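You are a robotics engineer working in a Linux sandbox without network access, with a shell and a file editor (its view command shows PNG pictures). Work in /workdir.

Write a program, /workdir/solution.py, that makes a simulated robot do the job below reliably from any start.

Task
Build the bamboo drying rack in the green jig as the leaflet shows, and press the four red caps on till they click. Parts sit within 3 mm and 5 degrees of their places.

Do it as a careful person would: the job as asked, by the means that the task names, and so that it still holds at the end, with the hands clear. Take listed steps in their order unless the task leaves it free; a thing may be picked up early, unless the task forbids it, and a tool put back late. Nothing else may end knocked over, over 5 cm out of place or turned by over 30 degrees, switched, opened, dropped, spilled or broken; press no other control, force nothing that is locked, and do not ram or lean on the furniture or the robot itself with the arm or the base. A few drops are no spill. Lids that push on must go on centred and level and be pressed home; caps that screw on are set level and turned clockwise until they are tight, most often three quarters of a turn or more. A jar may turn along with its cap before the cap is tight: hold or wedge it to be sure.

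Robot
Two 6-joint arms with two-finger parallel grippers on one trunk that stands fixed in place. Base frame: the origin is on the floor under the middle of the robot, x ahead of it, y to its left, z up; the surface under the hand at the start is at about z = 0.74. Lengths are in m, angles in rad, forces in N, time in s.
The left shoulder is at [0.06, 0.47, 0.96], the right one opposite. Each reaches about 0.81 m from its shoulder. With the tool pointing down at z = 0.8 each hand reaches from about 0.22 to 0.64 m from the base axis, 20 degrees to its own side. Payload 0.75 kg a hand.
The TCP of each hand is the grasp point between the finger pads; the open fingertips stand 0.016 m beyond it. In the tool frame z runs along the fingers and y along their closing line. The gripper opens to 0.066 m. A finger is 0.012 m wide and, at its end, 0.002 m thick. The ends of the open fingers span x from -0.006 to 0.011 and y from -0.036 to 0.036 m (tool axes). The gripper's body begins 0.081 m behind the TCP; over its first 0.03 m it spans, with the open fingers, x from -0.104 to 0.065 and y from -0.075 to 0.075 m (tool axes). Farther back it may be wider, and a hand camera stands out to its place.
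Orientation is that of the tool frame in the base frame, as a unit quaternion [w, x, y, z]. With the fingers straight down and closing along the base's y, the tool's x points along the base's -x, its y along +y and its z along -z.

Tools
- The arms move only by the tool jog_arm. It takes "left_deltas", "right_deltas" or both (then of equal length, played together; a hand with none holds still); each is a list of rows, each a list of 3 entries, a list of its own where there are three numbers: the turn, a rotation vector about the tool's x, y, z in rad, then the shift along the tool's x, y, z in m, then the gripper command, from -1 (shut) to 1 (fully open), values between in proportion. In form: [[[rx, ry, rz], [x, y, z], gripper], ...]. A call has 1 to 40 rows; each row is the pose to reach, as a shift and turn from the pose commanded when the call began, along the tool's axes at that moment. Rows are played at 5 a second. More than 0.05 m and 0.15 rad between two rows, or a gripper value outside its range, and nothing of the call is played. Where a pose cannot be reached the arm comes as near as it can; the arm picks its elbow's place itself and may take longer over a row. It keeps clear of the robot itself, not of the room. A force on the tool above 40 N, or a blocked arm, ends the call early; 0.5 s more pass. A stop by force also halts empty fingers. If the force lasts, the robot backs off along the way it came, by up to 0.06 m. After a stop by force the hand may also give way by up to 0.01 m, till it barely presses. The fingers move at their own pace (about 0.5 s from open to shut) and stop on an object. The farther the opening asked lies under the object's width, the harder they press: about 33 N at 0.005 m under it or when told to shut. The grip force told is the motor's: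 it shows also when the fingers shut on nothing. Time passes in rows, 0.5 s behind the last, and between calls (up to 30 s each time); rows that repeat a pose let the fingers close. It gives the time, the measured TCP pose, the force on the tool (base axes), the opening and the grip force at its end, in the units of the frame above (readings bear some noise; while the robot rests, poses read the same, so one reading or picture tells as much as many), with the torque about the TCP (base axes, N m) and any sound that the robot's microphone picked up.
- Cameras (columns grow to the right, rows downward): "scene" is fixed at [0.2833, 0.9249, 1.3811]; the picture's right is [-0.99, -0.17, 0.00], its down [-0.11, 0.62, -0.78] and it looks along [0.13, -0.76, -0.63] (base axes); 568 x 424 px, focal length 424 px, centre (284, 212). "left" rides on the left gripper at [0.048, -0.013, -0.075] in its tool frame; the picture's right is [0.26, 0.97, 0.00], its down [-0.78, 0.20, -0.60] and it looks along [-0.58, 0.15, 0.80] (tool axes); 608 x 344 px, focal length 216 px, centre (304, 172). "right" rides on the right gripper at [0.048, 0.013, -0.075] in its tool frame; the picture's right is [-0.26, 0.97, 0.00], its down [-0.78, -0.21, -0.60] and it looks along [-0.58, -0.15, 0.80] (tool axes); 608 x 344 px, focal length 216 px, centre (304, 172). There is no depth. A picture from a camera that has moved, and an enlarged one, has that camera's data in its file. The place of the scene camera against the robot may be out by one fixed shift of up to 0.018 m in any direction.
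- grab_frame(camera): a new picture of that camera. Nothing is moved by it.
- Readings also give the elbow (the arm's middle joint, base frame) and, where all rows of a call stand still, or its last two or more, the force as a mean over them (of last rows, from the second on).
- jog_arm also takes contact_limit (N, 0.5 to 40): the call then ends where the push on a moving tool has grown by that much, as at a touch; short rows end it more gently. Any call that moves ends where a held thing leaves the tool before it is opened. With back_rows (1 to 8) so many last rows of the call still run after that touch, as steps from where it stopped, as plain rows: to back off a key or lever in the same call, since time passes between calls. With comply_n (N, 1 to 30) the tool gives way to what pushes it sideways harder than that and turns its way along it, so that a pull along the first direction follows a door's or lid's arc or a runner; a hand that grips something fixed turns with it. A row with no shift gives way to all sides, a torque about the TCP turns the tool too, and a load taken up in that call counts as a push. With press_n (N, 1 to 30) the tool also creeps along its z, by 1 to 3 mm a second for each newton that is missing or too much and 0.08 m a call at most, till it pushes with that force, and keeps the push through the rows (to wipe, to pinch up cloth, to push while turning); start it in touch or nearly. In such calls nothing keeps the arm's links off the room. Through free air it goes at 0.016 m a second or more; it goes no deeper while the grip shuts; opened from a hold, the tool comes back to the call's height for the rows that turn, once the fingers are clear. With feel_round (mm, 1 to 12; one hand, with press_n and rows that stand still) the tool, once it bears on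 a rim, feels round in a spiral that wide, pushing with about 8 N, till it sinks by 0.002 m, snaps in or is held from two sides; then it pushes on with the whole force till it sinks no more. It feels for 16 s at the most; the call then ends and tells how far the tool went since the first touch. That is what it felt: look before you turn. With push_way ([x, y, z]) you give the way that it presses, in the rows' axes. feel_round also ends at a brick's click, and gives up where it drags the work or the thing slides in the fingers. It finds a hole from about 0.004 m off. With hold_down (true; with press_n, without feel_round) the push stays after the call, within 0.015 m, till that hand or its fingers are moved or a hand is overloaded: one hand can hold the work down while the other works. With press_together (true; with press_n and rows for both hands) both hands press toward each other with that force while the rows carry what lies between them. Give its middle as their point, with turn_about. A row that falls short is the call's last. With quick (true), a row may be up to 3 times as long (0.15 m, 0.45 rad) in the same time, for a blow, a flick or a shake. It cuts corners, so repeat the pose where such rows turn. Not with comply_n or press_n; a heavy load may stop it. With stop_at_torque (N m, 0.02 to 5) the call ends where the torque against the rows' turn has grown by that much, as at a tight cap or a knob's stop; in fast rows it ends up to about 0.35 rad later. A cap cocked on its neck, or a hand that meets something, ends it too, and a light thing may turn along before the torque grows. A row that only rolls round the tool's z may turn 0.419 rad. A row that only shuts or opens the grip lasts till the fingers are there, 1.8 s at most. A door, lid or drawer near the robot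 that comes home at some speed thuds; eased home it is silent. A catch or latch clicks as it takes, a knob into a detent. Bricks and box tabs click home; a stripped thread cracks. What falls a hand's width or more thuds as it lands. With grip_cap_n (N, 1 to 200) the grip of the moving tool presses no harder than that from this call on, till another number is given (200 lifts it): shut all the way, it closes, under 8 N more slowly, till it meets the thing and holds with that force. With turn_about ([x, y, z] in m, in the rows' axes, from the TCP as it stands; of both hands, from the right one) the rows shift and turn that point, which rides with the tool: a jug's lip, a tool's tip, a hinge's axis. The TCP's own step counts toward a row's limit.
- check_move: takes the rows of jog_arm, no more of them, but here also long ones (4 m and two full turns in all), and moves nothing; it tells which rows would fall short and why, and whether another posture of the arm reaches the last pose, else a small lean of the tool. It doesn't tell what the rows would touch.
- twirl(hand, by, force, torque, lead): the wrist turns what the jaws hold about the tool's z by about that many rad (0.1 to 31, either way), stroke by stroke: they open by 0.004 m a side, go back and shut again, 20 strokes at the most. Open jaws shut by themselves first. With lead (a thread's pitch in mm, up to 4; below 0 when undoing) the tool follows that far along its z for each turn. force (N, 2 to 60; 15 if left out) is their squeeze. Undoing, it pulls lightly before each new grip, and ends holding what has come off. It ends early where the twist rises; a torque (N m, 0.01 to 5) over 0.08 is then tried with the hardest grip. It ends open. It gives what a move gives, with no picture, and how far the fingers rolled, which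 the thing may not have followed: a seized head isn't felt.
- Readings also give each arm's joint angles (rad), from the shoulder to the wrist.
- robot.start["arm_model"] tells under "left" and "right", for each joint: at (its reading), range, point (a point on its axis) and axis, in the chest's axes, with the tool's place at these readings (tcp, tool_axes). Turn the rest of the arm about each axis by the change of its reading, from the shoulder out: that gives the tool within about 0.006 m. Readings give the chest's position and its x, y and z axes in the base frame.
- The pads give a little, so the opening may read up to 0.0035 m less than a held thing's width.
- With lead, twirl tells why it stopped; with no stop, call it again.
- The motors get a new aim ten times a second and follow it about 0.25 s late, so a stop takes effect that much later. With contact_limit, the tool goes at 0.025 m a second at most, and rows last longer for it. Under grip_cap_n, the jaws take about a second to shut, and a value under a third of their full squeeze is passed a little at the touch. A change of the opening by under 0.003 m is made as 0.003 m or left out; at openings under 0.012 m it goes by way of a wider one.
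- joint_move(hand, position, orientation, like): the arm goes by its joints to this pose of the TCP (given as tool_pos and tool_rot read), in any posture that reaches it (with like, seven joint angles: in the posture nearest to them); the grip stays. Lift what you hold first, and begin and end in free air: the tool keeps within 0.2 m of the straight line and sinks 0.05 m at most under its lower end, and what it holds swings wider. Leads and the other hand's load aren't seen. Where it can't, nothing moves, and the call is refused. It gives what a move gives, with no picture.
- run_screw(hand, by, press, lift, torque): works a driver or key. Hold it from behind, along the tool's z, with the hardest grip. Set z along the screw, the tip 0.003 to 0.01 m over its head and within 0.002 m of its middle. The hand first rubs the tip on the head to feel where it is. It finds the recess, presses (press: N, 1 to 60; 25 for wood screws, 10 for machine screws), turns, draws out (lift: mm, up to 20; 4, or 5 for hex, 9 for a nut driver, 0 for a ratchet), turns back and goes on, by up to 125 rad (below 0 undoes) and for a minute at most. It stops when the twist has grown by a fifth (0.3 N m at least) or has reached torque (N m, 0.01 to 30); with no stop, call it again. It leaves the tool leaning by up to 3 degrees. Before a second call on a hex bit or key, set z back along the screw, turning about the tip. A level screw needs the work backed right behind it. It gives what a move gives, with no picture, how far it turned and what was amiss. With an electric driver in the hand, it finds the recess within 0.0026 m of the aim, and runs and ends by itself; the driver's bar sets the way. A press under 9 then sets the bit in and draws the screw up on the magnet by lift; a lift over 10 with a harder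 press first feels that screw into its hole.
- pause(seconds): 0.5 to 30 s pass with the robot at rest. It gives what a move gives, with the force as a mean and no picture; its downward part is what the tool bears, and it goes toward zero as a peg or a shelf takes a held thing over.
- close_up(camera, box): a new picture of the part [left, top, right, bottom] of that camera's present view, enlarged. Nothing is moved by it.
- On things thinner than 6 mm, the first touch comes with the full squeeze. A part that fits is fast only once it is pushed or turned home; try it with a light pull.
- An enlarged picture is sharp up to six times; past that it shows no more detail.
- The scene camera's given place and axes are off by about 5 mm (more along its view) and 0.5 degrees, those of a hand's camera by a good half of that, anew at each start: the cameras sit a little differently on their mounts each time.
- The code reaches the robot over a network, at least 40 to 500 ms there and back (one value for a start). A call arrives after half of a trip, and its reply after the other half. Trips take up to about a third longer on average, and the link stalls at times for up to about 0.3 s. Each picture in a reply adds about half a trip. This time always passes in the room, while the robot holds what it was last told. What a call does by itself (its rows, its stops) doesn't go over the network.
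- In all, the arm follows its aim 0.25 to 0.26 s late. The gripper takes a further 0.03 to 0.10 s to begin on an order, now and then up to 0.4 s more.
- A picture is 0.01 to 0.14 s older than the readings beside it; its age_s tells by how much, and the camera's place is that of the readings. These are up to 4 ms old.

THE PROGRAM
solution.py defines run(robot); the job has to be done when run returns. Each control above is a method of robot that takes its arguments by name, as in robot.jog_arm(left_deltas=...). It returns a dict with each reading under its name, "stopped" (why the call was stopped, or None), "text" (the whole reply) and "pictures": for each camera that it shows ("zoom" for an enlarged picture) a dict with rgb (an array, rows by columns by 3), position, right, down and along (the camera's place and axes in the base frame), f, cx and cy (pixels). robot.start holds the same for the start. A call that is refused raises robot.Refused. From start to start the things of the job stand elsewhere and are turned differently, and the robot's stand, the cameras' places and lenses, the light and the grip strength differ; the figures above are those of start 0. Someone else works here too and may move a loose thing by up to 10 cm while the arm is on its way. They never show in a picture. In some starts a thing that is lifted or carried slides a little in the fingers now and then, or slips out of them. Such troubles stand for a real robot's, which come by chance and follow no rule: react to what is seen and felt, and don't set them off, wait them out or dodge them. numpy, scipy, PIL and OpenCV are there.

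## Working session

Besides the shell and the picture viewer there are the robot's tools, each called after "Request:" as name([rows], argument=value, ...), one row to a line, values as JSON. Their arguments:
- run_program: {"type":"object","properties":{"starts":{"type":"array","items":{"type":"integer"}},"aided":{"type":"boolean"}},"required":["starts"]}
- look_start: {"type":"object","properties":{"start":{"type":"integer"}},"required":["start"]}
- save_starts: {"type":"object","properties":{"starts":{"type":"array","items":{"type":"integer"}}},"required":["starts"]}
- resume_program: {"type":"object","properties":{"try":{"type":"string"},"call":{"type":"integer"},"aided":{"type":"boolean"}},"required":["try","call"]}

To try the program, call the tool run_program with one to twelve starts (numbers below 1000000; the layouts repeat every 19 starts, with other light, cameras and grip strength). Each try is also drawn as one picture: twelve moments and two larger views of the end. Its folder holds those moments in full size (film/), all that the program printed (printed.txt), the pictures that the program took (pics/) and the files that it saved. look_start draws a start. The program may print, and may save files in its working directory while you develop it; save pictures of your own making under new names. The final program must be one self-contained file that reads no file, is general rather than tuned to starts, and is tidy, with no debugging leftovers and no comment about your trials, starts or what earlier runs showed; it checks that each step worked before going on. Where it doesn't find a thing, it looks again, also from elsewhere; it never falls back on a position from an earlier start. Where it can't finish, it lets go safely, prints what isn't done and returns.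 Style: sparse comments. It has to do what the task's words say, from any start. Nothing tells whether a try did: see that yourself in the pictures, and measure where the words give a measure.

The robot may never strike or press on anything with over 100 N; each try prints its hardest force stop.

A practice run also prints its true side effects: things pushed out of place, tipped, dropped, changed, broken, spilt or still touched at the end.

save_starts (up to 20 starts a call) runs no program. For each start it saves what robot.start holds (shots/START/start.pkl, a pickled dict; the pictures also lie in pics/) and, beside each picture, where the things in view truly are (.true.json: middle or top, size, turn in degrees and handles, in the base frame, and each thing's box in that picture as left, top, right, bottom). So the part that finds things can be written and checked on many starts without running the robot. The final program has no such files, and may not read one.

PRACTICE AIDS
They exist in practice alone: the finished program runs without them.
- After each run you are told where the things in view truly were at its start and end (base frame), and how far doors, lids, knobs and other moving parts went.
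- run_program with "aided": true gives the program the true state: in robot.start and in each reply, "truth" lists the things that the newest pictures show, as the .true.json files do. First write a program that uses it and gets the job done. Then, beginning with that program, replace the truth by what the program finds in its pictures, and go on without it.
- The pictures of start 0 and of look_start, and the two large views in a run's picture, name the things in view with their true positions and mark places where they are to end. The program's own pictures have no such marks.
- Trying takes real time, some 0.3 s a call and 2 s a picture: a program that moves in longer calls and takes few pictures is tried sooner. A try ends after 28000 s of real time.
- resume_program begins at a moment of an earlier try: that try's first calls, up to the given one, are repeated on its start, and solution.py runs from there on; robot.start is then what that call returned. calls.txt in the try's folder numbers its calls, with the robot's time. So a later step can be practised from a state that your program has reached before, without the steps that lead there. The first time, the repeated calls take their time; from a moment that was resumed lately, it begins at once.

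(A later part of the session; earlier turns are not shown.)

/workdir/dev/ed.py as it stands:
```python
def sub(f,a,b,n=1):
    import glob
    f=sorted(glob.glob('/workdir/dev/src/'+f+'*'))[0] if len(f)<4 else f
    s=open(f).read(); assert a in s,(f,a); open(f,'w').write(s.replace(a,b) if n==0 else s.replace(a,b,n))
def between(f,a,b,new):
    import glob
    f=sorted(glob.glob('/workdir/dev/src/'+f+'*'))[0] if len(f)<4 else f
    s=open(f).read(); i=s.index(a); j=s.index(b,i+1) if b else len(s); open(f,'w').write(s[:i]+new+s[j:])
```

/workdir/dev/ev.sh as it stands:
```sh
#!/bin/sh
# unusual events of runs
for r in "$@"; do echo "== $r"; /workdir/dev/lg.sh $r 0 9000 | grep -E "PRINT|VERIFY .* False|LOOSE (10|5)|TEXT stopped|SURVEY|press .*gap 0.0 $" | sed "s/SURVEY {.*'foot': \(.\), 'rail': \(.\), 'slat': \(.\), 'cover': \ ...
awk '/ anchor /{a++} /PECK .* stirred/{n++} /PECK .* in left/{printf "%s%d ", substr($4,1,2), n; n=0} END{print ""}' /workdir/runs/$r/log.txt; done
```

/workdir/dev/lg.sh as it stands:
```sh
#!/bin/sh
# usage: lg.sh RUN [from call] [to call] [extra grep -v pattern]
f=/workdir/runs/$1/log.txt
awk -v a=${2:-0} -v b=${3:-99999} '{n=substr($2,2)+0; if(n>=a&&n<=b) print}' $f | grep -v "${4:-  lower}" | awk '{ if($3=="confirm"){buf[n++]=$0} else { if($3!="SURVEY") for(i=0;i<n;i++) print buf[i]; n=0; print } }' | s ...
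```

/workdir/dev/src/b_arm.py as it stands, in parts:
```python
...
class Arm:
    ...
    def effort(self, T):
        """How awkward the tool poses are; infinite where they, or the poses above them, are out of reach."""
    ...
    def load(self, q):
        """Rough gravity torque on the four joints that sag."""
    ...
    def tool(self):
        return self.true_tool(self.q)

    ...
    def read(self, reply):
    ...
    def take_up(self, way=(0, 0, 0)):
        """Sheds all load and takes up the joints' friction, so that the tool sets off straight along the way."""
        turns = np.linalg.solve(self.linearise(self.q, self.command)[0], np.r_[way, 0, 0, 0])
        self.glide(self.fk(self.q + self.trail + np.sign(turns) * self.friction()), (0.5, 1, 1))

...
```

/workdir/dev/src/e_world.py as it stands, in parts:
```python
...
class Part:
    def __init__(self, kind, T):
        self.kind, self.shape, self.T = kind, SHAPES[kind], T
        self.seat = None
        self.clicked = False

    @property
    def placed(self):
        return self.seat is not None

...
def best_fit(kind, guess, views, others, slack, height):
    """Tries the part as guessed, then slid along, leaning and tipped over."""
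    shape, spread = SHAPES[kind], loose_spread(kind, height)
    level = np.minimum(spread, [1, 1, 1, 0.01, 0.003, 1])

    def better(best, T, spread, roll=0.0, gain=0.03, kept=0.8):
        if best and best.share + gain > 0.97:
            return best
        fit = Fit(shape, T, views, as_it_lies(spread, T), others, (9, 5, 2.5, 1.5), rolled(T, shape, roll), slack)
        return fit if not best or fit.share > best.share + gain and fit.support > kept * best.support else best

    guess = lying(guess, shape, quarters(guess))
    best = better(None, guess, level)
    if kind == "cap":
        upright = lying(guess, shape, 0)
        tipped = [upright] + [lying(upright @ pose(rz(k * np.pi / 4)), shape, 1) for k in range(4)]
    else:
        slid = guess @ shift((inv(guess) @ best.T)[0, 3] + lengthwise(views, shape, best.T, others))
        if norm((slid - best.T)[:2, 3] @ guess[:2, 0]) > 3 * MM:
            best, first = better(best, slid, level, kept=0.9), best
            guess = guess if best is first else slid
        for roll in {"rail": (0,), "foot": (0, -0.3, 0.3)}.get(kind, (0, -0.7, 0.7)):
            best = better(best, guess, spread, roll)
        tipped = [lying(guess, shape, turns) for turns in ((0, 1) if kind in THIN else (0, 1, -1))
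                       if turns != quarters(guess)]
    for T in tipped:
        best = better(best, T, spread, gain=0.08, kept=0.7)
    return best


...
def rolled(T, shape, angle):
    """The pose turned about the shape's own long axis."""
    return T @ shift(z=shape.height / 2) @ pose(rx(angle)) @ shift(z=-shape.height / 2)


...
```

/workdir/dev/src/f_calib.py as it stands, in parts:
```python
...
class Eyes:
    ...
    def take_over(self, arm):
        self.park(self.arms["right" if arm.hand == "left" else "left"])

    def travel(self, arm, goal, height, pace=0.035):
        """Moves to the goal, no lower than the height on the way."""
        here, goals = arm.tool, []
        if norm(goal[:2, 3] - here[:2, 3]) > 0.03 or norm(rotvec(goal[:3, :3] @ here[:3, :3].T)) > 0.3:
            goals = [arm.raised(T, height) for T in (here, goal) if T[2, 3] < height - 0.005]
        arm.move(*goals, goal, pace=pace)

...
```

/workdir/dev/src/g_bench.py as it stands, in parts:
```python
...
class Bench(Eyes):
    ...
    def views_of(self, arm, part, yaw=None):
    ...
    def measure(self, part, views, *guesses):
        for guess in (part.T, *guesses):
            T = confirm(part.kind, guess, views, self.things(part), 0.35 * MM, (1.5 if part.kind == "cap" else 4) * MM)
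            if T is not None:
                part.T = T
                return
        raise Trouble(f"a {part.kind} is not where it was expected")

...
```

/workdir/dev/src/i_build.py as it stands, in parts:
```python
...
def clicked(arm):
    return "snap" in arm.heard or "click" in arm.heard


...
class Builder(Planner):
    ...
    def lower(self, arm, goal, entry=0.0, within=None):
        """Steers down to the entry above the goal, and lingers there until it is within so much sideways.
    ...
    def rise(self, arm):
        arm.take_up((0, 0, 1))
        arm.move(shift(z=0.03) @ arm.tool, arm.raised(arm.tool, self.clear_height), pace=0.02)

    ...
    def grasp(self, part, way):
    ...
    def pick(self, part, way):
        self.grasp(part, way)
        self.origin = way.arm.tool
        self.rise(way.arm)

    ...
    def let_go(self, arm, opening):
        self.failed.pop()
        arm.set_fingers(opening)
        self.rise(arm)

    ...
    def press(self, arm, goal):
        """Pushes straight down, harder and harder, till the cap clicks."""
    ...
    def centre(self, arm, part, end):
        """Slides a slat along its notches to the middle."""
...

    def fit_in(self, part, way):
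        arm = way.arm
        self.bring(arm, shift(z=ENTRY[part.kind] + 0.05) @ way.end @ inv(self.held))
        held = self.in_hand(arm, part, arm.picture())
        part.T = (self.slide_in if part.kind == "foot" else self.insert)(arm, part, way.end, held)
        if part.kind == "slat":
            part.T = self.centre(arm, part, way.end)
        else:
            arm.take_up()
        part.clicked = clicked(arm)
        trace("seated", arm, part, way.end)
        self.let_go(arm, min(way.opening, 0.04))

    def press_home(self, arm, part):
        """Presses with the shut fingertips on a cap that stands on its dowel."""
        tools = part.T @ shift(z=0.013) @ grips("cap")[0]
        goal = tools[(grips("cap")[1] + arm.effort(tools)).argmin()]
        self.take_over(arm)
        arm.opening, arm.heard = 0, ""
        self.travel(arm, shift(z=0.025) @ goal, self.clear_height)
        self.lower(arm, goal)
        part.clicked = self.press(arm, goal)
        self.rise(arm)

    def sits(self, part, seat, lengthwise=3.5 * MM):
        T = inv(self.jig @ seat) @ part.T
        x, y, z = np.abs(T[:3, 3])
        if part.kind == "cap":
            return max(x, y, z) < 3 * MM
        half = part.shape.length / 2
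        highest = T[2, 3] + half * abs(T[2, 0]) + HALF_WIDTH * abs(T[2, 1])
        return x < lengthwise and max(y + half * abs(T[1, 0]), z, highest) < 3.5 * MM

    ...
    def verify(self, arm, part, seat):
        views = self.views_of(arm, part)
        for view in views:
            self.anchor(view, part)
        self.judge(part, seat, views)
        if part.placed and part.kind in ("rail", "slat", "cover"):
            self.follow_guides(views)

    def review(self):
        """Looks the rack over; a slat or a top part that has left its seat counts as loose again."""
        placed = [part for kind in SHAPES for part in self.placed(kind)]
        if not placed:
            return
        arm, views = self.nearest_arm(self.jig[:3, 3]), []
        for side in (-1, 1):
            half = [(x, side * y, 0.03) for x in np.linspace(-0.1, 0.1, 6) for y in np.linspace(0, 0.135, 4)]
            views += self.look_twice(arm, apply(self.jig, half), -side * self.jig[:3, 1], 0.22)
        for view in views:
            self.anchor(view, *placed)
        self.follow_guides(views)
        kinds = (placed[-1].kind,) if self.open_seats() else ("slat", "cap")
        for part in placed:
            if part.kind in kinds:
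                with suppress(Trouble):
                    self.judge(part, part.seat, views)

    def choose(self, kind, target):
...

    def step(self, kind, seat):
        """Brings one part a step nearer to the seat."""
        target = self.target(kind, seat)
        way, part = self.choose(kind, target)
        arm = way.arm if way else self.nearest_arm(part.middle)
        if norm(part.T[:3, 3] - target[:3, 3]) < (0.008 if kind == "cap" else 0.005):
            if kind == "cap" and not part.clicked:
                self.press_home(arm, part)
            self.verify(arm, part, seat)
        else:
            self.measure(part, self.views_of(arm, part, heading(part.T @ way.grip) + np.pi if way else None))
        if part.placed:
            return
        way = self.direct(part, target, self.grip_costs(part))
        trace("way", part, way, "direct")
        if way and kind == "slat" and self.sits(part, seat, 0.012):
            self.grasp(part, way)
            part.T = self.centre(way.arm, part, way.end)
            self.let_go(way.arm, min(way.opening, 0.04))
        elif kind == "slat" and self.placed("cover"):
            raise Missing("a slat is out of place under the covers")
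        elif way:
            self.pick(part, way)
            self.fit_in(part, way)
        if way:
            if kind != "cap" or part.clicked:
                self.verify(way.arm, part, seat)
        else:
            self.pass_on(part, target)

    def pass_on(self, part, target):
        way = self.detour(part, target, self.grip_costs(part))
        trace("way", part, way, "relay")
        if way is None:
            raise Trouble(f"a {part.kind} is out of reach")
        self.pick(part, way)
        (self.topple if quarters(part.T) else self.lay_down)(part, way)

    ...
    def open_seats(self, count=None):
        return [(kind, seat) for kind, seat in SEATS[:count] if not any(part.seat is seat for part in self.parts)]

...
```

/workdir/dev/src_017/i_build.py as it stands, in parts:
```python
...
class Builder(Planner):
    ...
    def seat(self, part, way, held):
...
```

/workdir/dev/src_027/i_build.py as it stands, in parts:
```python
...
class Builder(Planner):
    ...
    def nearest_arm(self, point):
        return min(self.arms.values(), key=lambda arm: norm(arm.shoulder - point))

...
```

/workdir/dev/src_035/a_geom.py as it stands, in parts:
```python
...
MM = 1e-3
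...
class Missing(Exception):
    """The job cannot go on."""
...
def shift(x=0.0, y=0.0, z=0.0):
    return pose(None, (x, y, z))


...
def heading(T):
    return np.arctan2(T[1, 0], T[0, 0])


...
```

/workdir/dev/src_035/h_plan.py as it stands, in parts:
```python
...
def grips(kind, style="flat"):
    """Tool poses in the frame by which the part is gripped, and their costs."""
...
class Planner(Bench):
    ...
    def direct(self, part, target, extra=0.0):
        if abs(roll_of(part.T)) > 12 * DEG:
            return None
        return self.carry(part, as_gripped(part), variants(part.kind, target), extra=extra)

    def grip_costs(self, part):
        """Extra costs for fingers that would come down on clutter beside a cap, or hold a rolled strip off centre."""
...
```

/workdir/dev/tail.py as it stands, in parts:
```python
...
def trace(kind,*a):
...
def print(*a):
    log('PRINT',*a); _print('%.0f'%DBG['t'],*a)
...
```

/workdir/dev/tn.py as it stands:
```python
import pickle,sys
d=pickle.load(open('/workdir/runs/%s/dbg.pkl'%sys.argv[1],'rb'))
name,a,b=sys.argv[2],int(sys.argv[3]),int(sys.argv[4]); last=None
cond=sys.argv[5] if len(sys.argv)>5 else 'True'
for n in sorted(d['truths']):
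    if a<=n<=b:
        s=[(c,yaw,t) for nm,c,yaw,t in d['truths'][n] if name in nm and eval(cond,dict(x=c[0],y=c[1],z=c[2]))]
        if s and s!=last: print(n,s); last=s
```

Request:
run_program(starts=[25,31,46,52], aided=true)

```text
start 25: the program ran to its end; ended at 2279 s after 1722 calls; force stops 0; side effects: none; picture: runs/041_start25/film.png
truly, at the start (base frame, m): dowelled foot middle [0.51, 0.135, 0.767], turned 10.0 degrees; notched rail middle [0.394, 0.366, 0.748], turned 0.0 degrees; green cover strip middle [0.415, 0.469, 0.756], turned 1.0 degrees; dowelled foot middle [0.601, 0.266, 0.767], turned 165.0 degrees; notched rail middle [0.383, 0.418, 0.748], turned 1.0 degrees; green cover strip middle [0.419, 0.538, 0.756], turned 11.0 degrees; bamboo slat middle [0.399, -0.028, 0.754], turned -3.0 degrees; bamboo slat middle [0.36, -0.077, 0.756], turned -2.0 degrees; bamboo slat middle [0.469, -0.154, 0.752], turned 3.0 degrees; bamboo slat middle [0.359, -0.216, 0.756], turned -1.0 degrees; bamboo slat middle [0.438, -0.287, 0.752], turned -4.0 degrees; dowel cap middle [0.619, -0.077, 0.749], turned 89.0 degrees; dowel cap middle [0.492, -0.225, 0.749], turned -139.0 degrees; dowel cap middle [0.61, 0.075, 0.749], turned -43.0 degrees; dowel cap middle [0.627, -0.026, 0.749], turned 143.0 degrees; red cracker pack middle [0.31, -0.375, 0.75], turned -2.0 degrees
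truly, at the end (base frame, m): dowelled foot middle [0.36, 0.043, 0.779], turned 90.0 degrees; notched rail middle [0.431, 0.165, 0.779], turned -88.0 degrees; green cover strip middle [0.281, 0.163, 0.793], turned -89.0 degrees; dowelled foot middle [0.352, 0.286, 0.783], turned -90.0 degrees; notched rail middle [0.281, 0.164, 0.781], turned -88.0 degrees; green cover strip middle [0.432, 0.164, 0.791], turned -88.0 degrees; bamboo slat middle [0.353, 0.248, 0.786], turned 0.0 degrees; bamboo slat middle [0.355, 0.206, 0.785], turned 0.0 degrees; bamboo slat middle [0.356, 0.164, 0.784], turned 0.0 degrees; bamboo slat middle [0.357, 0.122, 0.784], turned 0.0 degrees; bamboo slat middle [0.358, 0.08, 0.783], turned 0.0 degrees; dowel cap middle [0.285, 0.042, 0.804], turned -127.0 degrees; dowel cap middle [0.435, 0.043, 0.803], turned -146.0 degrees; dowel cap middle [0.428, 0.286, 0.806], turned 180.0 degrees; dowel cap middle [0.278, 0.286, 0.809], turned -110.0 degrees; yellow cracker pack middle [0.31, -0.465, 0.75], turned 2.0 degrees
403 Trouble: the left arm stopped.
625 Trouble: a rail has been moved.
2275 Stopped: a slat is out of place under the covers. Not done: slat, slat, slat, slat, cap, cap, cap.
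cpu 182

start 31: the program ran to its end; ended at 1974 s after 1312 calls; force stops 0; side effects: none; picture: runs/041_start31/film.png
truly, at the start (base frame, m): dowelled foot middle [0.567, 0.186, 0.767], turned -3.0 degrees; notched rail middle [0.417, 0.329, 0.748], turned 0.0 degrees; green cover strip middle [0.467, 0.434, 0.756], turned 4.0 degrees; dowelled foot middle [0.637, 0.26, 0.767], turned -174.0 degrees; notched rail middle [0.415, 0.371, 0.748], turned 0.0 degrees; green cover strip middle [0.435, 0.493, 0.756], turned 0.0 degrees; bamboo slat middle [0.418, -0.073, 0.756], turned 1.0 degrees; bamboo slat middle [0.463, -0.132, 0.756], turned -3.0 degrees; bamboo slat middle [0.398, -0.191, 0.756], turned -8.0 degrees; bamboo slat middle [0.408, -0.251, 0.756], turned -2.0 degrees; bamboo slat middle [0.424, -0.297, 0.756], turned -2.0 degrees; dowel cap middle [0.599, -0.032, 0.749], turned 80.0 degrees; dowel cap middle [0.593, -0.14, 0.749], turned -95.0 degrees; dowel cap middle [0.556, -0.301, 0.749], turned 124.0 degrees; dowel cap middle [0.564, -0.344, 0.749], turned 44.0 degrees; red cracker pack middle [0.36, -0.425, 0.75], turned -2.0 degrees
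truly, at the end (base frame, m): dowelled foot middle [0.41, -0.007, 0.779], turned 90.0 degrees; notched rail middle [0.336, 0.115, 0.778], turned -90.0 degrees; green cover strip middle [0.335, 0.115, 0.79], turned -90.0 degrees; dowelled foot middle [0.411, 0.237, 0.779], turned -90.0 degrees; notched rail middle [0.485, 0.116, 0.778], turned -90.0 degrees; green cover strip middle [0.485, 0.115, 0.79], turned -90.0 degrees; bamboo slat middle [0.41, 0.2, 0.782], turned 0.0 degrees; bamboo slat middle [0.41, 0.157, 0.782], turned 0.0 degrees; bamboo slat middle [0.41, 0.116, 0.782], turned 0.0 degrees; bamboo slat middle [0.41, 0.073, 0.782], turned 0.0 degrees; bamboo slat middle [0.409, 0.031, 0.782], turned 0.0 degrees; dowel cap middle [0.486, 0.238, 0.803], turned 171.0 degrees; dowel cap middle [0.336, 0.237, 0.803], turned -47.0 degrees; dowel cap middle [0.485, -0.006, 0.803], turned -157.0 degrees; dowel cap middle [0.335, -0.007, 0.803], turned 70.0 degrees; yellow cracker pack middle [0.36, -0.515, 0.75], turned 2.0 degrees
cpu 155

start 46: the program ran to its end; ended at 2032 s after 1173 calls; force stops 0; side effects: none; picture: runs/041_start46/film.png
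truly, at the start (base frame, m): dowelled foot middle [0.629, 0.348, 0.767], turned 4.0 degrees; notched rail middle [0.469, 0.52, 0.748], turned 6.0 degrees; green cover strip middle [0.433, 0.648, 0.756], turned 1.0 degrees; dowelled foot middle [0.578, 0.003, 0.767], turned 28.0 degrees; notched rail middle [0.46, 0.575, 0.748], turned 0.0 degrees; green cover strip middle [0.469, 0.726, 0.75], turned 0.0 degrees; bamboo slat middle [0.405, 0.108, 0.756], turned 0.0 degrees; bamboo slat middle [0.405, 0.054, 0.756], turned 0.0 degrees; bamboo slat middle [0.405, 0.0, 0.756], turned 0.0 degrees; bamboo slat middle [0.391, -0.055, 0.756], turned 7.0 degrees; bamboo slat middle [0.405, -0.108, 0.756], turned 0.0 degrees; dowel cap middle [0.404, 0.146, 0.749], turned 91.0 degrees; dowel cap middle [0.634, 0.17, 0.749], turned -1.0 degrees; dowel cap middle [0.323, -0.162, 0.749], turned 75.0 degrees; dowel cap middle [0.548, -0.17, 0.749], turned 88.0 degrees; noodle cracker box right back ear middle [0.325, -0.688, 0.741], turned to 0.0 degrees (shut 90.0, open 0.0)
truly, at the end (base frame, m): dowelled foot middle [0.409, 0.193, 0.779], turned 90.0 degrees; notched rail middle [0.485, 0.315, 0.778], turned -90.0 degrees; green cover strip middle [0.485, 0.315, 0.79], turned -90.0 degrees; dowelled foot middle [0.41, 0.437, 0.779], turned 90.0 degrees; notched rail middle [0.335, 0.314, 0.778], turned -90.0 degrees; green cover strip middle [0.335, 0.314, 0.79], turned -90.0 degrees; bamboo slat middle [0.411, 0.272, 0.782], turned 0.0 degrees; bamboo slat middle [0.411, 0.399, 0.782], turned 0.0 degrees; bamboo slat middle [0.411, 0.356, 0.782], turned 0.0 degrees; bamboo slat middle [0.411, 0.315, 0.782], turned 0.0 degrees; bamboo slat middle [0.409, 0.231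, 0.782], turned 0.0 degrees; dowel cap middle [0.485, 0.437, 0.803], turned 176.0 degrees; dowel cap middle [0.335, 0.437, 0.803], turned 80.0 degrees; dowel cap middle [0.484, 0.192, 0.803], turned 69.0 degrees; dowel cap middle [0.334, 0.193, 0.803], turned 67.0 degrees; noodle cracker box right front ear middle [0.325, -0.466, 0.741], turned to -0.0 degrees (shut 90.0, open 0.0)
truly, parts that move: noodle cracker box right back ear turns from 90 (shut) to 0 (open) degrees: 0 at the start, 0 to 0 on the way, 0 at the end; noodle cracker box right front ear turns from 90 (shut) to 0 (open) degrees: -0 at the start, -0 to -0 on the way, -0 at the end
552 Trouble: the left arm stopped.
934 Trouble: a slat is out of reach.
cpu 221

start 52: the program ran to its end; ended at 1694 s after 1200 calls; force stops 0; side effects: none; picture: runs/041_start52/film.png
truly, at the start (base frame, m): dowelled foot middle [0.601, 0.177, 0.767], turned 8.0 degrees; notched rail middle [0.426, 0.308, 0.748], turned -1.0 degrees; green cover strip middle [0.435, 0.44, 0.756], turned 5.0 degrees; dowelled foot middle [0.596, -0.067, 0.767], turned -1.0 degrees; notched rail middle [0.509, 0.367, 0.748], turned -175.0 degrees; green cover strip middle [0.435, 0.493, 0.756], turned 0.0 degrees; bamboo slat middle [0.405, -0.092, 0.756], turned 0.0 degrees; bamboo slat middle [0.432, -0.154, 0.756], turned -1.0 degrees; bamboo slat middle [0.515, -0.204, 0.753], turned -2.0 degrees; bamboo slat middle [0.383, -0.251, 0.756], turned 2.0 degrees; bamboo slat middle [0.368, -0.34, 0.75], turned 0.0 degrees; dowel cap middle [0.745, -0.265, 0.749], turned 154.0 degrees; dowel cap middle [0.675, -0.294, 0.749], turned -38.0 degrees; dowel cap middle [0.546, 0.016, 0.749], turned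 -129.0 degrees; dowel cap middle [0.584, -0.247, 0.749], turned -62.0 degrees; red cracker pack middle [0.36, -0.425, 0.75], turned -2.0 degrees
truly, at the end (base frame, m): dowelled foot middle [0.411, -0.006, 0.779], turned 90.0 degrees; notched rail middle [0.336, 0.115, 0.778], turned -90.0 degrees; green cover strip middle [0.336, 0.115, 0.79], turned -90.0 degrees; dowelled foot middle [0.409, 0.237, 0.779], turned 90.0 degrees; notched rail middle [0.485, 0.115, 0.778], turned 90.0 degrees; green cover strip middle [0.486, 0.115, 0.79], turned -90.0 degrees; bamboo slat middle [0.41, 0.199, 0.782], turned 0.0 degrees; bamboo slat middle [0.41, 0.157, 0.782], turned 0.0 degrees; bamboo slat middle [0.41, 0.115, 0.782], turned 0.0 degrees; bamboo slat middle [0.409, 0.074, 0.782], turned 180.0 degrees; bamboo slat middle [0.41, 0.032, 0.782], turned 0.0 degrees; dowel cap middle [0.336, -0.006, 0.803], turned 151.0 degrees; dowel cap middle [0.486, -0.006, 0.803], turned 9.0 degrees; dowel cap middle [0.484, 0.237, 0.803], turned -95.0 degrees; dowel cap middle [0.334, 0.238, 0.803], turned -36.0 degrees; yellow cracker pack middle [0.36, -0.515, 0.75], turned 2.0 degrees
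cpu 122
```

```bash
cd /workdir; dev/ev.sh 041_start25 | cut -c1-900; python dev/tn.py 041_start25 "dowelled foot" 200 1700 | awk '{k=$0; sub(/^[0-9]+ /,"",k); print}' | cut -c1-90 | awk 'NR%3==0' | head -40
```

```text
== 041_start25
#77 SURVEY 22524 | #217 VERIFY foot False [-0.2 1.2 2.6] yaw -179.6 | #221 VERIFY foot False [-0.1 0.7 2.9] yaw -179.7 | #240 LOOSE 5 fit 282 [-0.9 4.1 -8. ] share 0.83 n 79 | #277 TEXT stopped in row 7 (left hand): the held thing left the tool;  | #277 PRINT Trouble: the left arm stopped. | #310 SURVEY 02524 | #334 SURVEY 12524 | #426 PRINT Trouble: a rail has been moved. | #459 SURVEY 02524 | #1504 VERIFY slat False [-1.6 -0.8 0.5] yaw -0.2 | #1512 VERIFY cap False [-2.6 -1.7 7.7] yaw 78.5 | #1624 press [-0.5 0.1 4.5] lag 10.5 F [-1.6 2. 10.6] gap 0.0  | #1625 press [-0.6 0.3 4.4] lag 15.1 F [1.6 -3.4 15.1] gap 0.0  | #1626 press [-0.5 0.3 4.4] lag 19.9 F [0. -1.6 18.4] gap 0.0  | #1627 press [-0.5 0.4 4.4] lag 25.6 F [-2.2 3.7 22.6] gap 0.0  | #1628 press [-0.6 0.5 4.4] lag 31.2 F [2.5 -3.2 32. ] gap 0.0  | #1629 press [-0.7 0.6 4.3] lag 36.7 F [2.7 -3.6 35.3] gap 0.0  | #1630 press [
ra1 ra2 sl1 sl1 sl1 sl2 sl1 co1 co3 ca2 ca2 ca2 ca2 ca1 ca1 ca2 
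202 [([0.359, 0.044, 0.779], 90.0, 0), ([0.359, 0.291, 0.791], -90.0, 13)]
205 [([0.359, 0.044, 0.779], 90.0, 0), ([0.36, 0.291, 0.787], -90.0, 13)]
208 [([0.359, 0.044, 0.779], 90.0, 0), ([0.358, 0.289, 0.784], -89.0, 2)]
236 [([0.359, 0.044, 0.779], 90.0, 0), ([0.359, 0.286, 0.784], -90.0, 3)]
241 [([0.359, 0.044, 0.779], 90.0, 0), ([0.36, 0.164, 0.814], -133.0, 5)]
244 [([0.359, 0.044, 0.779], 90.0, 0), ([0.361, 0.163, 0.797], -134.0, 6)]
247 [([0.359, 0.044, 0.779], 90.0, 0), ([0.362, 0.162, 0.791], -133.0, 5)]
251 [([0.359, 0.044, 0.779], 90.0, 0), ([0.361, 0.164, 0.786], -134.0, 4)]
254 [([0.359, 0.044, 0.779], 90.0, 0), ([0.361, 0.166, 0.779], -134.0, 0)]
276 [([0.359, 0.044, 0.779], 90.0, 0), ([0.363, 0.164, 0.781], -134.0, 0)]
355 [([0.359, 0.044, 0.779], 90.0, 0), ([0.327, 0.133, 0.765], 127.0, 90)]
358 [([0.359, 0.044, 0.779], 90.0, 0), ([0.349, 0.174, 0.829], -122.0, 41)]
361 [([0.359, 0.044, 0.779], 90.0, 0), ([0.349, 0.176, 0.809], -123.0, 41)]
364 [([0.359, 0.044, 0.779], 90.0, 0), ([0.352, 0.175, 0.793], -122.0, 41)]
367 [([0.359, 0.044, 0.779], 90.0, 0), ([0.351, 0.175, 0.787], -122.0, 41)]
370 [([0.359, 0.044, 0.779], 90.0, 0), ([0.351, 0.175, 0.781], -122.0, 41)]
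374 [([0.359, 0.044, 0.779], 90.0, 0), ([0.354, 0.181, 0.781], -122.0, 33)]
397 [([0.359, 0.044, 0.779], 90.0, 0), ([0.356, 0.194, 0.863], -121.0, 2)]
402 [([0.359, 0.044, 0.779], 90.0, 0), ([0.356, 0.29, 0.806], -89.0, 12)]
405 [([0.359, 0.044, 0.779], 90.0, 0), ([0.355, 0.292, 0.793], -90.0, 12)]
408 [([0.359, 0.044, 0.779], 90.0, 0), ([0.356, 0.291, 0.786], -89.0, 12)]
411 [([0.359, 0.044, 0.779], 90.0, 0), ([0.361, 0.288, 0.783], -91.0, 2)]
489 [([0.359, 0.043, 0.779], 90.0, 0), ([0.36, 0.287, 0.779], -90.0, 0)]
494 [([0.359, 0.044, 0.779], 90.0, 0), ([0.359, 0.288, 0.779], -90.0, 0)]
498 [([0.361, 0.043, 0.779], 90.0, 0), ([0.361, 0.287, 0.779], -90.0, 0)]
503 [([0.361, 0.043, 0.779], 90.0, 0), ([0.361, 0.287, 0.779], -90.0, 0)]
549 [([0.36, 0.043, 0.779], 90.0, 0), ([0.361, 0.287, 0.779], -90.0, 0)]
642 [([0.361, 0.044, 0.779], 90.0, 0), ([0.361, 0.288, 0.779], -90.0, 0)]
1268 [([0.36, 0.044, 0.779], 90.0, 0), ([0.36, 0.288, 0.779], -90.0, 0)]
1377 [([0.36, 0.044, 0.779], 90.0, 0), ([0.359, 0.288, 0.779], -90.0, 1)]
1428 [([0.36, 0.044, 0.779], 90.0, 0), ([0.359, 0.288, 0.779], -90.0, 0)]
1435 [([0.36, 0.043, 0.779], 90.0, 0), ([0.359, 0.288, 0.779], -90.0, 0)]
1486 [([0.359, 0.042, 0.779], 90.0, 1), ([0.359, 0.287, 0.779], -90.0, 0)]
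1527 [([0.359, 0.045, 0.803], 90.0, 5), ([0.359, 0.289, 0.781], -90.0, 5)]
1531 [([0.363, 0.044, 0.803], 93.0, 6), ([0.361, 0.287, 0.785], -88.0, 5)]
1536 [([0.358, 0.044, 0.792], 91.0, 4), ([0.36, 0.288, 0.783], -90.0, 3)]
1540 [([0.361, 0.044, 0.787], 91.0, 3), ([0.359, 0.288, 0.779], -90.0, 2)]
1546 [([0.361, 0.044, 0.785], 91.0, 2), ([0.359, 0.288, 0.779], -90.0, 1)]
1551 [([0.361, 0.044, 0.785], 91.0, 1), ([0.36, 0.287, 0.779], -90.0, 0)]
1554 [([0.361, 0.043, 0.785], 91.0, 1), ([0.36, 0.287, 0.779], -90.0, 0)]
```

```bash
cd /workdir; dev/lg.sh 041_start25 1366 1545 | grep -v "lower\|hollow\|slid\|   try\|pregrasp\|anchor\|confirm\|VERIFY slat True" | cut -c1-135 | sed -n '1,200p' | awk '!/press/ || /snap/ || (c++%3==0)' | tail -62
```

```text
#1422 PECK cap stirred left -3.0
#1423 PECK cap stirred left -4.2
#1424 in_hand fit 980 [-0.1 0.3 -0.1] mm [0.5 -0.1 0. ] deg share 1.00 n 27
#1425 cap fit 981 [0.1 -0. 0.2] mm [0.1 0.1 -0. ] deg share 0.97 n 35
#1425 cap turned fit 982 [-0.1 -0. 0.2] mm [0.2 1.2 -0. ] deg share 0.97 n 35
#1425 PECK cap high end left -4.1
#1430 PECK cap in left 1.0
#1431 in_hand fit 983 [-0.1 0.1 -0.2] mm [-0.1 0.1 0. ] deg share 1.00 n 31
#1432 cap fit 984 [-0.1 -0.1 0.2] mm [-0.1 0.1 -0. ] deg share 0.97 n 34
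#1432 cap turned fit 985 [-0.3 -0. 0.3] mm [-0.1 0.7 -0. ] deg share 0.97 n 34
#1433 press [0.5 -1.8 -0.5] lag 18.6 F [-2.8 -2.6 9.5] gap 17.7 
#1434 TEXT None 
#1434 OFF right [-24.7 0.3 -20.3] mm [0.2 -3.6 0.2] deg q [0.9, 0.86, 1.09, 0.13, 0.77, -0.15] rows 5 
#1434 press [0.6 -1.4 -1.5] lag 27.9 F [2.1 2.6 15.3] gap 17.7 heard: snap
#1435 press [1.5 -0.1 -1.2] lag 0.2 F [-1.7 -2.8 2. ] gap 17.7 heard: snap
#1436 seated cap [0.9 -1.1 -1.3] yaw -0.0 roll -0.6 pitch -0.3 lag -7.3
#1444 VERIFY cap True [1. 0.4 0.1] yaw 30.0 roll 0.0 pitch 0.0
#1448 WAY direct cap [619.4 -83.8 741.1] yaw 33.8 roll 0.0 pitch 0.0 right cost 3.1 lean 30 at [-5. 0. 21.9] open 0.044 -> [287.9 39.8 
#1459 picked cap gap 17.7
#1463 in_hand fit 993 [1.3 0.8 -1.4] mm [0. -0. -0.] deg share 0.93 n 25
#1463 try 1 fit 994 [1.5 0.8 -1.5] mm [0. -0.3 -0. ] deg share 0.92 n 24
#1464 cap fit 995 [1.7 -0.6 -1.3] mm [-0.6 0.1 0. ] deg share 0.97 n 36
#1464 cap turned fit 996 [1.6 -0.6 -1.2] mm [-0.7 0.6 0. ] deg share 0.97 n 36
#1466 in_hand fit 997 [0.8 0.2 -0.3] mm [0.1 0.1 0. ] deg share 1.00 n 32
#1467 cap fit 998 [-0.7 -0.1 0.2] mm [-0.1 0.2 -0. ] deg share 0.95 n 37
#1467 cap turned fit 999 [-1.1 -0. 0.4] mm [0. 1.5 -0. ] deg share 0.97 n 38
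#1475 PECK cap stirred left -2.5
#1476 PECK cap stirred left -5.9
#1477 in_hand fit 1001 [0. 0.1 -0. ] mm [0. -0. 0.] deg share 1.00 n 26
#1478 cap fit 1002 [-0.3 0.1 0.4] mm [0.2 0.1 0. ] deg share 0.95 n 36
#1478 cap turned fit 1003 [-0.6 0.1 0.5] mm [0.2 0.9 0. ] deg share 0.95 n 36
#1478 PECK cap high end left -5.5
#1482 PECK cap in left 1.3
#1483 in_hand fit 1004 [0.1 0.3 -0.3] mm [0.2 0. 0. ] deg share 1.00 n 25
#1484 cap fit 1005 [-0.2 -0. 0.3] mm [0.2 -0.1 -0. ] deg share 0.89 n 34
#1484 cap turned fit 1006 [0.1 -0. 0.2] mm [0.3 -0.8 -0. ] deg share 0.97 n 37
#1486 TEXT None 
#1486 press [0.6 -2.4 -0.3] lag 23.4 F [1.5 2.6 11. ] gap 17.7 heard: snap
#1487 press [0.5 -0.8 -0.2] lag 0.1 F [-2.1 -4.7 1.9] gap 17.7 heard: snap
#1488 seated cap [-0.9 -0.8 -0.3] yaw -0.3 roll 0.0 pitch -0.8 lag -2.0
#1495 VERIFY cap True [0.8 0.6 0.1] yaw 60.0 roll 0.0 pitch 0.0
#1504 VERIFY slat False [-1.6 -0.8 0.5] yaw -0.2 roll -0.0 pitch 0.0
#1504 VERIFY cap True [0.1 -0.7 0. ] yaw 30.0 roll -0.0 pitch 0.0
#1504 VERIFY cap True [-0.8 0.2 0.7] yaw 150.0 roll -0.0 pitch 0.0
#1504 VERIFY cap True [0. 0.2 0.4] yaw 105.0 roll -0.0 pitch 0.0
#1512 VERIFY cap False [-2.6 -1.7 7.7] yaw 78.5 roll -0.0 pitch 0.0
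#1512 WAY direct cap [284.6 37.5 801.7] yaw 78.1 roll -0.0 pitch 0.0 left cost 0.4 lean 0 at [0. 0. 21.] open 0.044 -> [287.3 39. 794. 
#1525 picked cap gap 17.7
#1529 in_hand fit 1070 [-1. -0. -0.8] mm [0.2 -0. 0. ] deg share 0.32 n 7
#1529 try 1 fit 1071 [3. -1.9 -2.3] mm [-0.8 -12.6 0. ] deg share 1.00 n 25
#1529 LOOSE 1 fit 1071 [3. -1.9 -2.3] mm [-0.8 -12.6 0. ] deg share 1.00 n 25
#1530 cap fit 1072 [4.2 0.3 -6. ] mm [-0.1 -0.5 -0. ] deg share 0.61 n 22
#1530 cap turned fit 1073 [3.2 -0.3 -1.6] mm [-0.8 -12.2 -0. ] deg share 0.89 n 31
#1532 in_hand fit 1074 [1.1 -1. -0.9] mm [-1. -0.5 -0. ] deg share 0.79 n 19
#1532 try 1 fit 1075 [3.1 -0.6 -0.8] mm [0.1 -11.1 -0. ] deg share 0.81 n 22
#1533 cap fit 1076 [0.2 -0.5 -2. ] mm [-0.7 -0.3 -0. ] deg share 0.64 n 21
#1533 cap turned fit 1077 [2.8 -0.2 -3.2] mm [-0.2 -8.7 0. ] deg share 0.81 n 26
#1540 PECK cap stirred left -4.1
#1541 in_hand fit 1079 [-0.1 -0.7 -0.6] mm [-0.8 -0.1 -0. ] deg share 0.97 n 28
#1542 cap fit 1080 [0.2 -0.2 -0. ] mm [-0.1 -0.1 -0. ] deg share 0.91 n 30
#1542 cap turned fit 1081 [0.2 -0.2 -0.2] mm [-0.2 -0.2 -0. ] deg share 0.91 n 30
#1542 PECK cap high end left -4.7
```

```bash
cd /workdir; dev/lg.sh 041_start25 1504 1512 | grep "confirm cap\|hollow\|anchor" | cut -c1-150; python - <<'E'
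import pickle,numpy as np
d=pickle.load(open('/workdir/runs/041_start25/dbg.pkl','rb'))
for i,f in enumerate(d['fits']):
    if 1505<f['views'][0][0]<1513: print(i,f['pieces'][0][0],(f['T'][:3,3]*1e3).round(1),round(f['share'],2),[len(m) for m in f['matches']],[v[0] for v in f['views']])
E
```

```text
#1504 confirm cap fit 1029 [437.2 37.5 794.3] yaw 33.5 roll -0.0 pitch 0.0 share 0.88 shown 1.00 colour 0.96
#1504 hollow 88 90
#1504 hollow 242 245
#1504 confirm cap fit 1039 [270.4 39.7 803.4] yaw 90.0 roll 90.0 pitch 0.0 share 0.85 shown 0.00 colour 0.00
#1504 hollow 242 218
#1504 confirm cap fit 1045 [270.5 40.2 803.5] yaw 87.8 roll 90.0 pitch 0.0 share 0.81 shown 0.00 colour 0.00
#1504 hollow 242 216
#1504 confirm cap fit 1048 [288.3 283. 795.9] yaw 145.7 roll -0.0 pitch 0.0 share 0.95 shown 1.00 colour 0.96
#1504 hollow 212 211
#1504 hollow 210 208
#1504 hollow 208 206
#1504 confirm cap fit 1050 [438.6 282.2 795.8] yaw 117.2 roll -0.0 pitch 0.0 share 1.00 shown 1.00 colour 0.95
#1504 hollow 202 200
#1504 hollow 90 91
#1512 confirm cap fit 1062 [284.6 37.5 801.7] yaw 78.1 roll -0.0 pitch 0.0 share 0.68 shown 1.00 colour 0.82
#1512 hollow 79 79
#1512 hollow 250 210
1052 jig [361.8 160.5 752.2] 0.72 [794] [1506]
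1053 jig [361.  161.1 752. ] 0.71 [418] [1508]
1054 slat [362.5 118.1 778. ] 0.99 [136, 128] [1508, 1506]
1055 slat [362.5 118.2 778. ] 0.98 [128, 136] [1506, 1508]
1056 foot [362.3  38.6 751.6] 0.79 [91, 51] [1506, 1508]
1057 foot [364.2 282.8 751.9] 0.0 [0, 0] [1506, 1508]
1058 rail [288.8 163.1 770.1] 1.0 [21, 11] [1506, 1508]
1059 rail [438.4 159.5 769.9] 0.46 [22, 45] [1506, 1508]
1060 jig [360.9 161.1 752.5] 0.72 [274] [1510]
1061 jig [362.  160.6 751.5] 0.51 [156] [1512]
1062 cap [284.6  37.5 801.7] 0.68 [66, 37] [1510, 1512]
1063 cap [284.6  37.5 801.7] 0.68 [66, 37] [1510, 1512]
1064 cap [280.5  44.6 807. ] 0.22 [29, 25] [1510, 1512]
1065 cap [279.2  36.  803.9] 0.32 [32, 30] [1510, 1512]
1066 cap [281.7  32.8 805.1] 0.22 [31, 23] [1510, 1512]
1067 cap [288.7  30.1 805.2] 0.28 [25, 26] [1510, 1512]
```

```bash
cd /workdir; python dev/show.py 041_start25 1062 1039; cp pics/a.png pics/b.png; python dev/show.py 041_start25 '#1510' '#1512'; python - <<'E'
import cv2,numpy as np
a=cv2.imread('/workdir/pics/a.png');b=cv2.imread('/workdir/pics/b.png')
W=1200
cv2.imwrite('/workdir/pics/a.png',np.vstack([cv2.resize(x,(W,x.shape[0]*W//x.shape[1])) for x in (b,a)]))
E
python dev/tn.py 041_start25 "dowel cap" 1495 1515 | cut -c1-200
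```

```text
1495 [([0.284, 0.043, 0.803], 116.0, 0), ([0.434, 0.043, 0.803], -146.0, 0), ([0.434, 0.288, 0.803], -180.0, 0), ([0.284, 0.287, 0.803], -110.0, 0)]
```

View /workdir/pics/a.png

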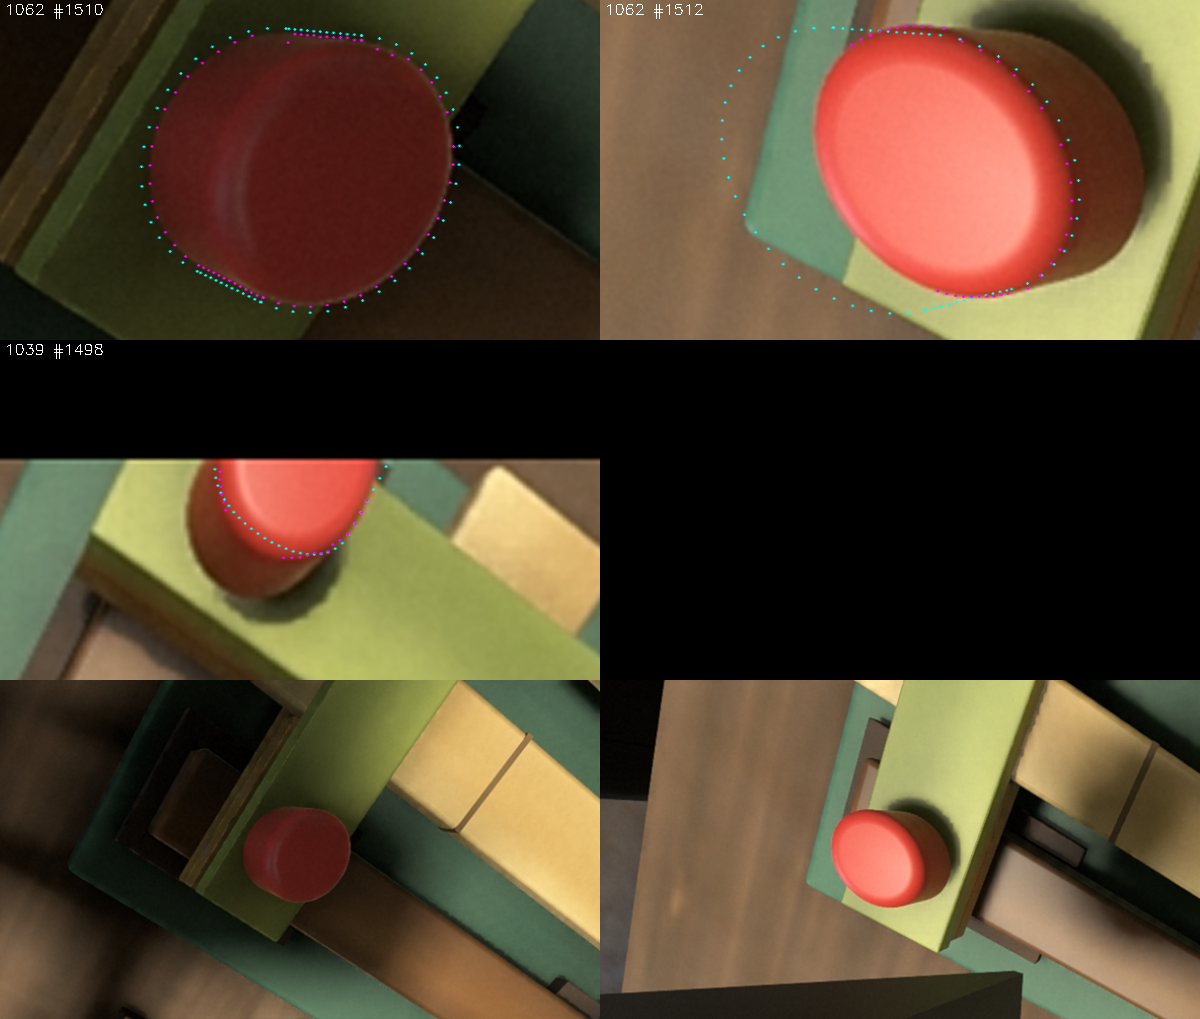

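```bash
cd /workdir; python - <<'E'
exec(open('dev/ed.py').read())
f='/workdir/dev/src/e_world.py'
sub(f,'''        self.clicked = False
''','')
sub(f,'''    def better(best, T, spread, roll=0.0, gain=0.03, kept=0.8):''','''    def better(best, T, spread, roll=0.0, gain=0.03, kept=0.8, reaches=(9, 5, 2.5, 1.5)):''')
sub(f,'others, (9, 5, 2.5, 1.5), rolled(T, shape, roll), slack)','others, reaches, rolled(T, shape, roll), slack)')
sub(f,'''    best = better(None, guess, level)
''','''    best = better(better(None, guess, level), guess, level, reaches=(3, 1.5, 1.5))
''')
sub('i_','''        part.clicked = clicked(arm)
''','')
between('i_','    def press_home','    def sits','''    def press_home(self, arm, target):
        """Presses with the shut fingertips on a cap that stands on its dowel; tells whether it is home."""
        tools = target @ shift(z=0.013) @ grips("cap")[0]
        goal = tools[(grips("cap")[1] + arm.effort(tools)).argmin()]
        self.take_over(arm)
        arm.opening, arm.heard = 0, ""
        self.travel(arm, shift(z=0.03) @ goal, self.clear_height)
        self.lower(arm, goal)
        home = self.press(arm, goal) or abs(arm.tool[2, 3] - goal[2, 3]) < 2.5 * MM
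        self.rise(arm)
        return home

''')
between('i_','    def step(','    def pass_on','''    def step(self, kind, seat):
        """Brings one part a step nearer to the seat."""
        target = self.target(kind, seat)
        way, part = self.choose(kind, target)
        arm = way.arm if way else self.nearest_arm(part.middle)
        if kind != "cap" and norm(part.T[:3, 3] - target[:3, 3]) < 0.005:
            self.verify(arm, part, seat)
        else:
            self.measure(part, self.views_of(arm, part, heading(part.T @ way.grip) + np.pi if way else None))
        if kind == "cap" and norm(part.T[:2, 3] - target[:2, 3]) < 0.008 and self.press_home(arm, target):
            part.T, part.seat = target, seat
        if part.placed:
            return
        way = self.direct(part, target, self.grip_costs(part))
        trace("way", part, way, "direct")
        if way and kind == "slat" and self.sits(part, seat, 0.012):
            self.grasp(part, way)
            part.T = self.centre(way.arm, part, way.end)
            self.let_go(way.arm, min(way.opening, 0.04))
        elif kind == "slat" and self.placed("cover"):
            raise Missing("a slat is out of place under the covers")
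        elif way:
            self.pick(part, way)
            self.fit_in(part, way, seat)
        else:
            self.pass_on(part, target)
        if way and kind != "cap":
            self.verify(way.arm, part, seat)

''')
sub('i_','def fit_in(self, part, way):','def fit_in(self, part, way, seat):')
sub('i_','''        if part.kind == "slat":
            part.T = self.centre(arm, part, way.end)
        else:
            arm.take_up()
''','''        if part.kind == "cap" and clicked(arm):
            part.seat = seat
        if part.kind == "slat":
            part.T = self.centre(arm, part, way.end)
        else:
            arm.take_up()
''')
sub('i_','''        kinds = (placed[-1].kind,) if self.open_seats() else ("slat", "cap")
        for part in placed:
            if part.kind in kinds:
''','''        for part in placed:
            if part.kind == (placed[-1].kind if self.open_seats() else "slat") != "cap":
''')
sub('i_','''        if part.kind == "cap":
            return max(x, y, z) < 3 * MM
''','')
E
sed -n '/def sits/,/def choose/p' dev/src/i_build.py; grep -n clicked dev/src/*; dev/lg.sh 041_start46 0 9000 | grep -E "PRINT|SURVEY|WAY.* slat|TEXT" | cut -c1-200 | head -24
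```

```text
    def sits(self, part, seat, lengthwise=3.5 * MM):
        T = inv(self.jig @ seat) @ part.T
        x, y, z = np.abs(T[:3, 3])
        half = part.shape.length / 2
        highest = T[2, 3] + half * abs(T[2, 0]) + HALF_WIDTH * abs(T[2, 1])
        return x < lengthwise and max(y + half * abs(T[1, 0]), z, highest) < 3.5 * MM

    def refine(self, part, guess, views):
        """Fits a part that is known to lie flat in its seat."""
        spread = np.array([(3 if part.kind == "slat" else 0.7) * MM, 0.7 * MM, 0.2 * MM, 0.002, 0.001, 0.004])
        others = nearby(self.things(part), guess)
        part.T = Fit(part.shape, guess, views, spread, others, (2, 1), part.T, 0.2 * MM).T

    def judge(self, part, seat, views):
        """Measures a part that lies at the seat; it counts as placed if it sits there."""
        left_at, part.seat = part.T, None
        part.T = target = min(variants(part.kind, self.target(part.kind, seat)), key=lambda T: norm(T - left_at))
        self.measure(part, views, left_at)
        if self.sits(part, seat):
            self.refine(part, target, views)
            if part.kind != "slat" or abs((inv(target) @ part.T)[0, 3]) < self.play:
                part.seat = seat
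        trace("verify", self, part, seat)

    def follow_guides(self, views):
        """Feet and rails have some play, so they are measured again."""
        for part in self.placed("foot") + self.placed("rail"):
            self.refine(part, part.T, views)

    def verify(self, arm, part, seat):
        views = self.views_of(arm, part)
        for view in views:
            self.anchor(view, part)
        self.judge(part, seat, views)
        if part.placed and part.kind in ("rail", "slat", "cover"):
            self.follow_guides(views)

    def review(self):
        """Looks the rack over; a slat or a top part that has left its seat counts as loose again."""
        placed = [part for kind in SHAPES for part in self.placed(kind)]
        if not placed:
            return
        arm, views = self.nearest_arm(self.jig[:3, 3]), []
        for side in (-1, 1):
            half = [(x, side * y, 0.03) for x in np.linspace(-0.1, 0.1, 6) for y in np.linspace(0, 0.135, 4)]
            views += self.look_twice(arm, apply(self.jig, half), -side * self.jig[:3, 1], 0.22)
        for view in views:
            self.anchor(view, *placed)
        self.follow_guides(views)
        for part in placed:
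            if part.kind == (placed[-1].kind if self.open_seats() else "slat") != "cap":
                with suppress(Trouble):
                    self.judge(part, part.seat, views)

    def choose(self, kind, target):
dev/src/i_build.py:23:def clicked(arm):
dev/src/i_build.py:309:            push *= not clicked(arm) and arm.tool[2, 3] > goal[2, 3] - 3 * MM
dev/src/i_build.py:313:                return clicked(arm)
dev/src/i_build.py:362:        if part.kind == "cap" and clicked(arm):
#76 SURVEY {'foot': 2, 'rail': 2, 'slat': 5, 'cover': 2, 'cap': 4}
#311 WAY direct slat [410.1 110.4 751.6] yaw 0.3 roll 0.1 pitch 0.0 left cost 0.0 lean 0 at [0. 0. 17.] open 0.038 -> [413.7 403.2 776.7] yaw -0.1 roll 0.0 pitch 0.0
#326 TEXT stopped in row 7 (left hand): the held thing left the tool; the commanded pose is now the measured one 
#326 PRINT Trouble: the left arm stopped.
#358 SURVEY {'foot': 0, 'rail': 0, 'slat': 5, 'cover': 2, 'cap': 4}
#363 WAY direct slat [410.1 56.1 752. ] yaw 0.3 roll -0.5 pitch -0.0 left cost 1.5 lean 10 at [-23.1 0. 17.8] open 0.044 -> [413.6 403. 776.7] yaw -0.1 roll 0.0 pitch 0.0
#423 WAY direct slat [410.3 1.9 752. ] yaw 0.2 roll -0.5 pitch -0.0 left cost 0.9 lean 15 at [-3.1 0. 18. ] open 0.044 -> [413.8 361.2 776.7] yaw 0.0 roll 0.0 pitch 0.0
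#473 WAY direct slat [396.5 -53.9 752.7] yaw 7.0 roll -4.8 pitch -0.1 left cost 2.2 lean 20 at [-4.1 0. 18.1] open 0.044 -> [413.9 319.1 776.7] yaw 0.1 roll 0.0 pitch 0.0
#538 PRINT Trouble: a slat is out of reach.
#569 SURVEY {'foot': 0, 'rail': 0, 'slat': 2, 'cover': 2, 'cap': 4}
#574 WAY relay slat [408.3 157.2 754.9] yaw -0.3 roll -16.1 pitch 0.2 left cost 2.3 lean 20 at [25.1 0. 18.1] open 0.033 -> [413.7 338.5 784.7] yaw 0.3 roll 0.0 pitch 0.0
#610 WAY direct slat [414.3 337.9 784.4] yaw 0.3 roll -0.0 pitch 0.2 left cost 0.0 lean 0 at [0. 0. 17.] open 0.044 -> [414.2 276.7 776.7] yaw 0.2 roll 0.0 pitch 0.0
#656 WAY relay slat [411.4 -106.4 752.6] yaw 0.2 roll 0.0 pitch 0.1 right cost 1.8 lean 20 at [-4.1 0. 18.1] open 0.044 -> [411.8 1.5 751.7] yaw 0.2 roll 0.0 pitch 0.0
#683 WAY direct slat [412. 1.5 752. ] yaw 1.1 roll -0.5 pitch 0.1 left cost 0.9 lean 15 at [-3.1 0. 18. ] open 0.044 -> [414.4 234.7 776.7] yaw 0.3 roll 0.0 pitch 0.0
#730 WAY direct slat [415.7 234.4 776.6] yaw 0.0 roll -0.0 pitch 0.0 left cost 0.0 lean 0 at [0. 0. 17.] open 0.038 -> [414.4 234.7 776.7] yaw 0.3 roll 0.0 pitch 0.0
#960 TEXT None 
#1013 TEXT None 
#1069 TEXT None 
#1114 TEXT None 
```

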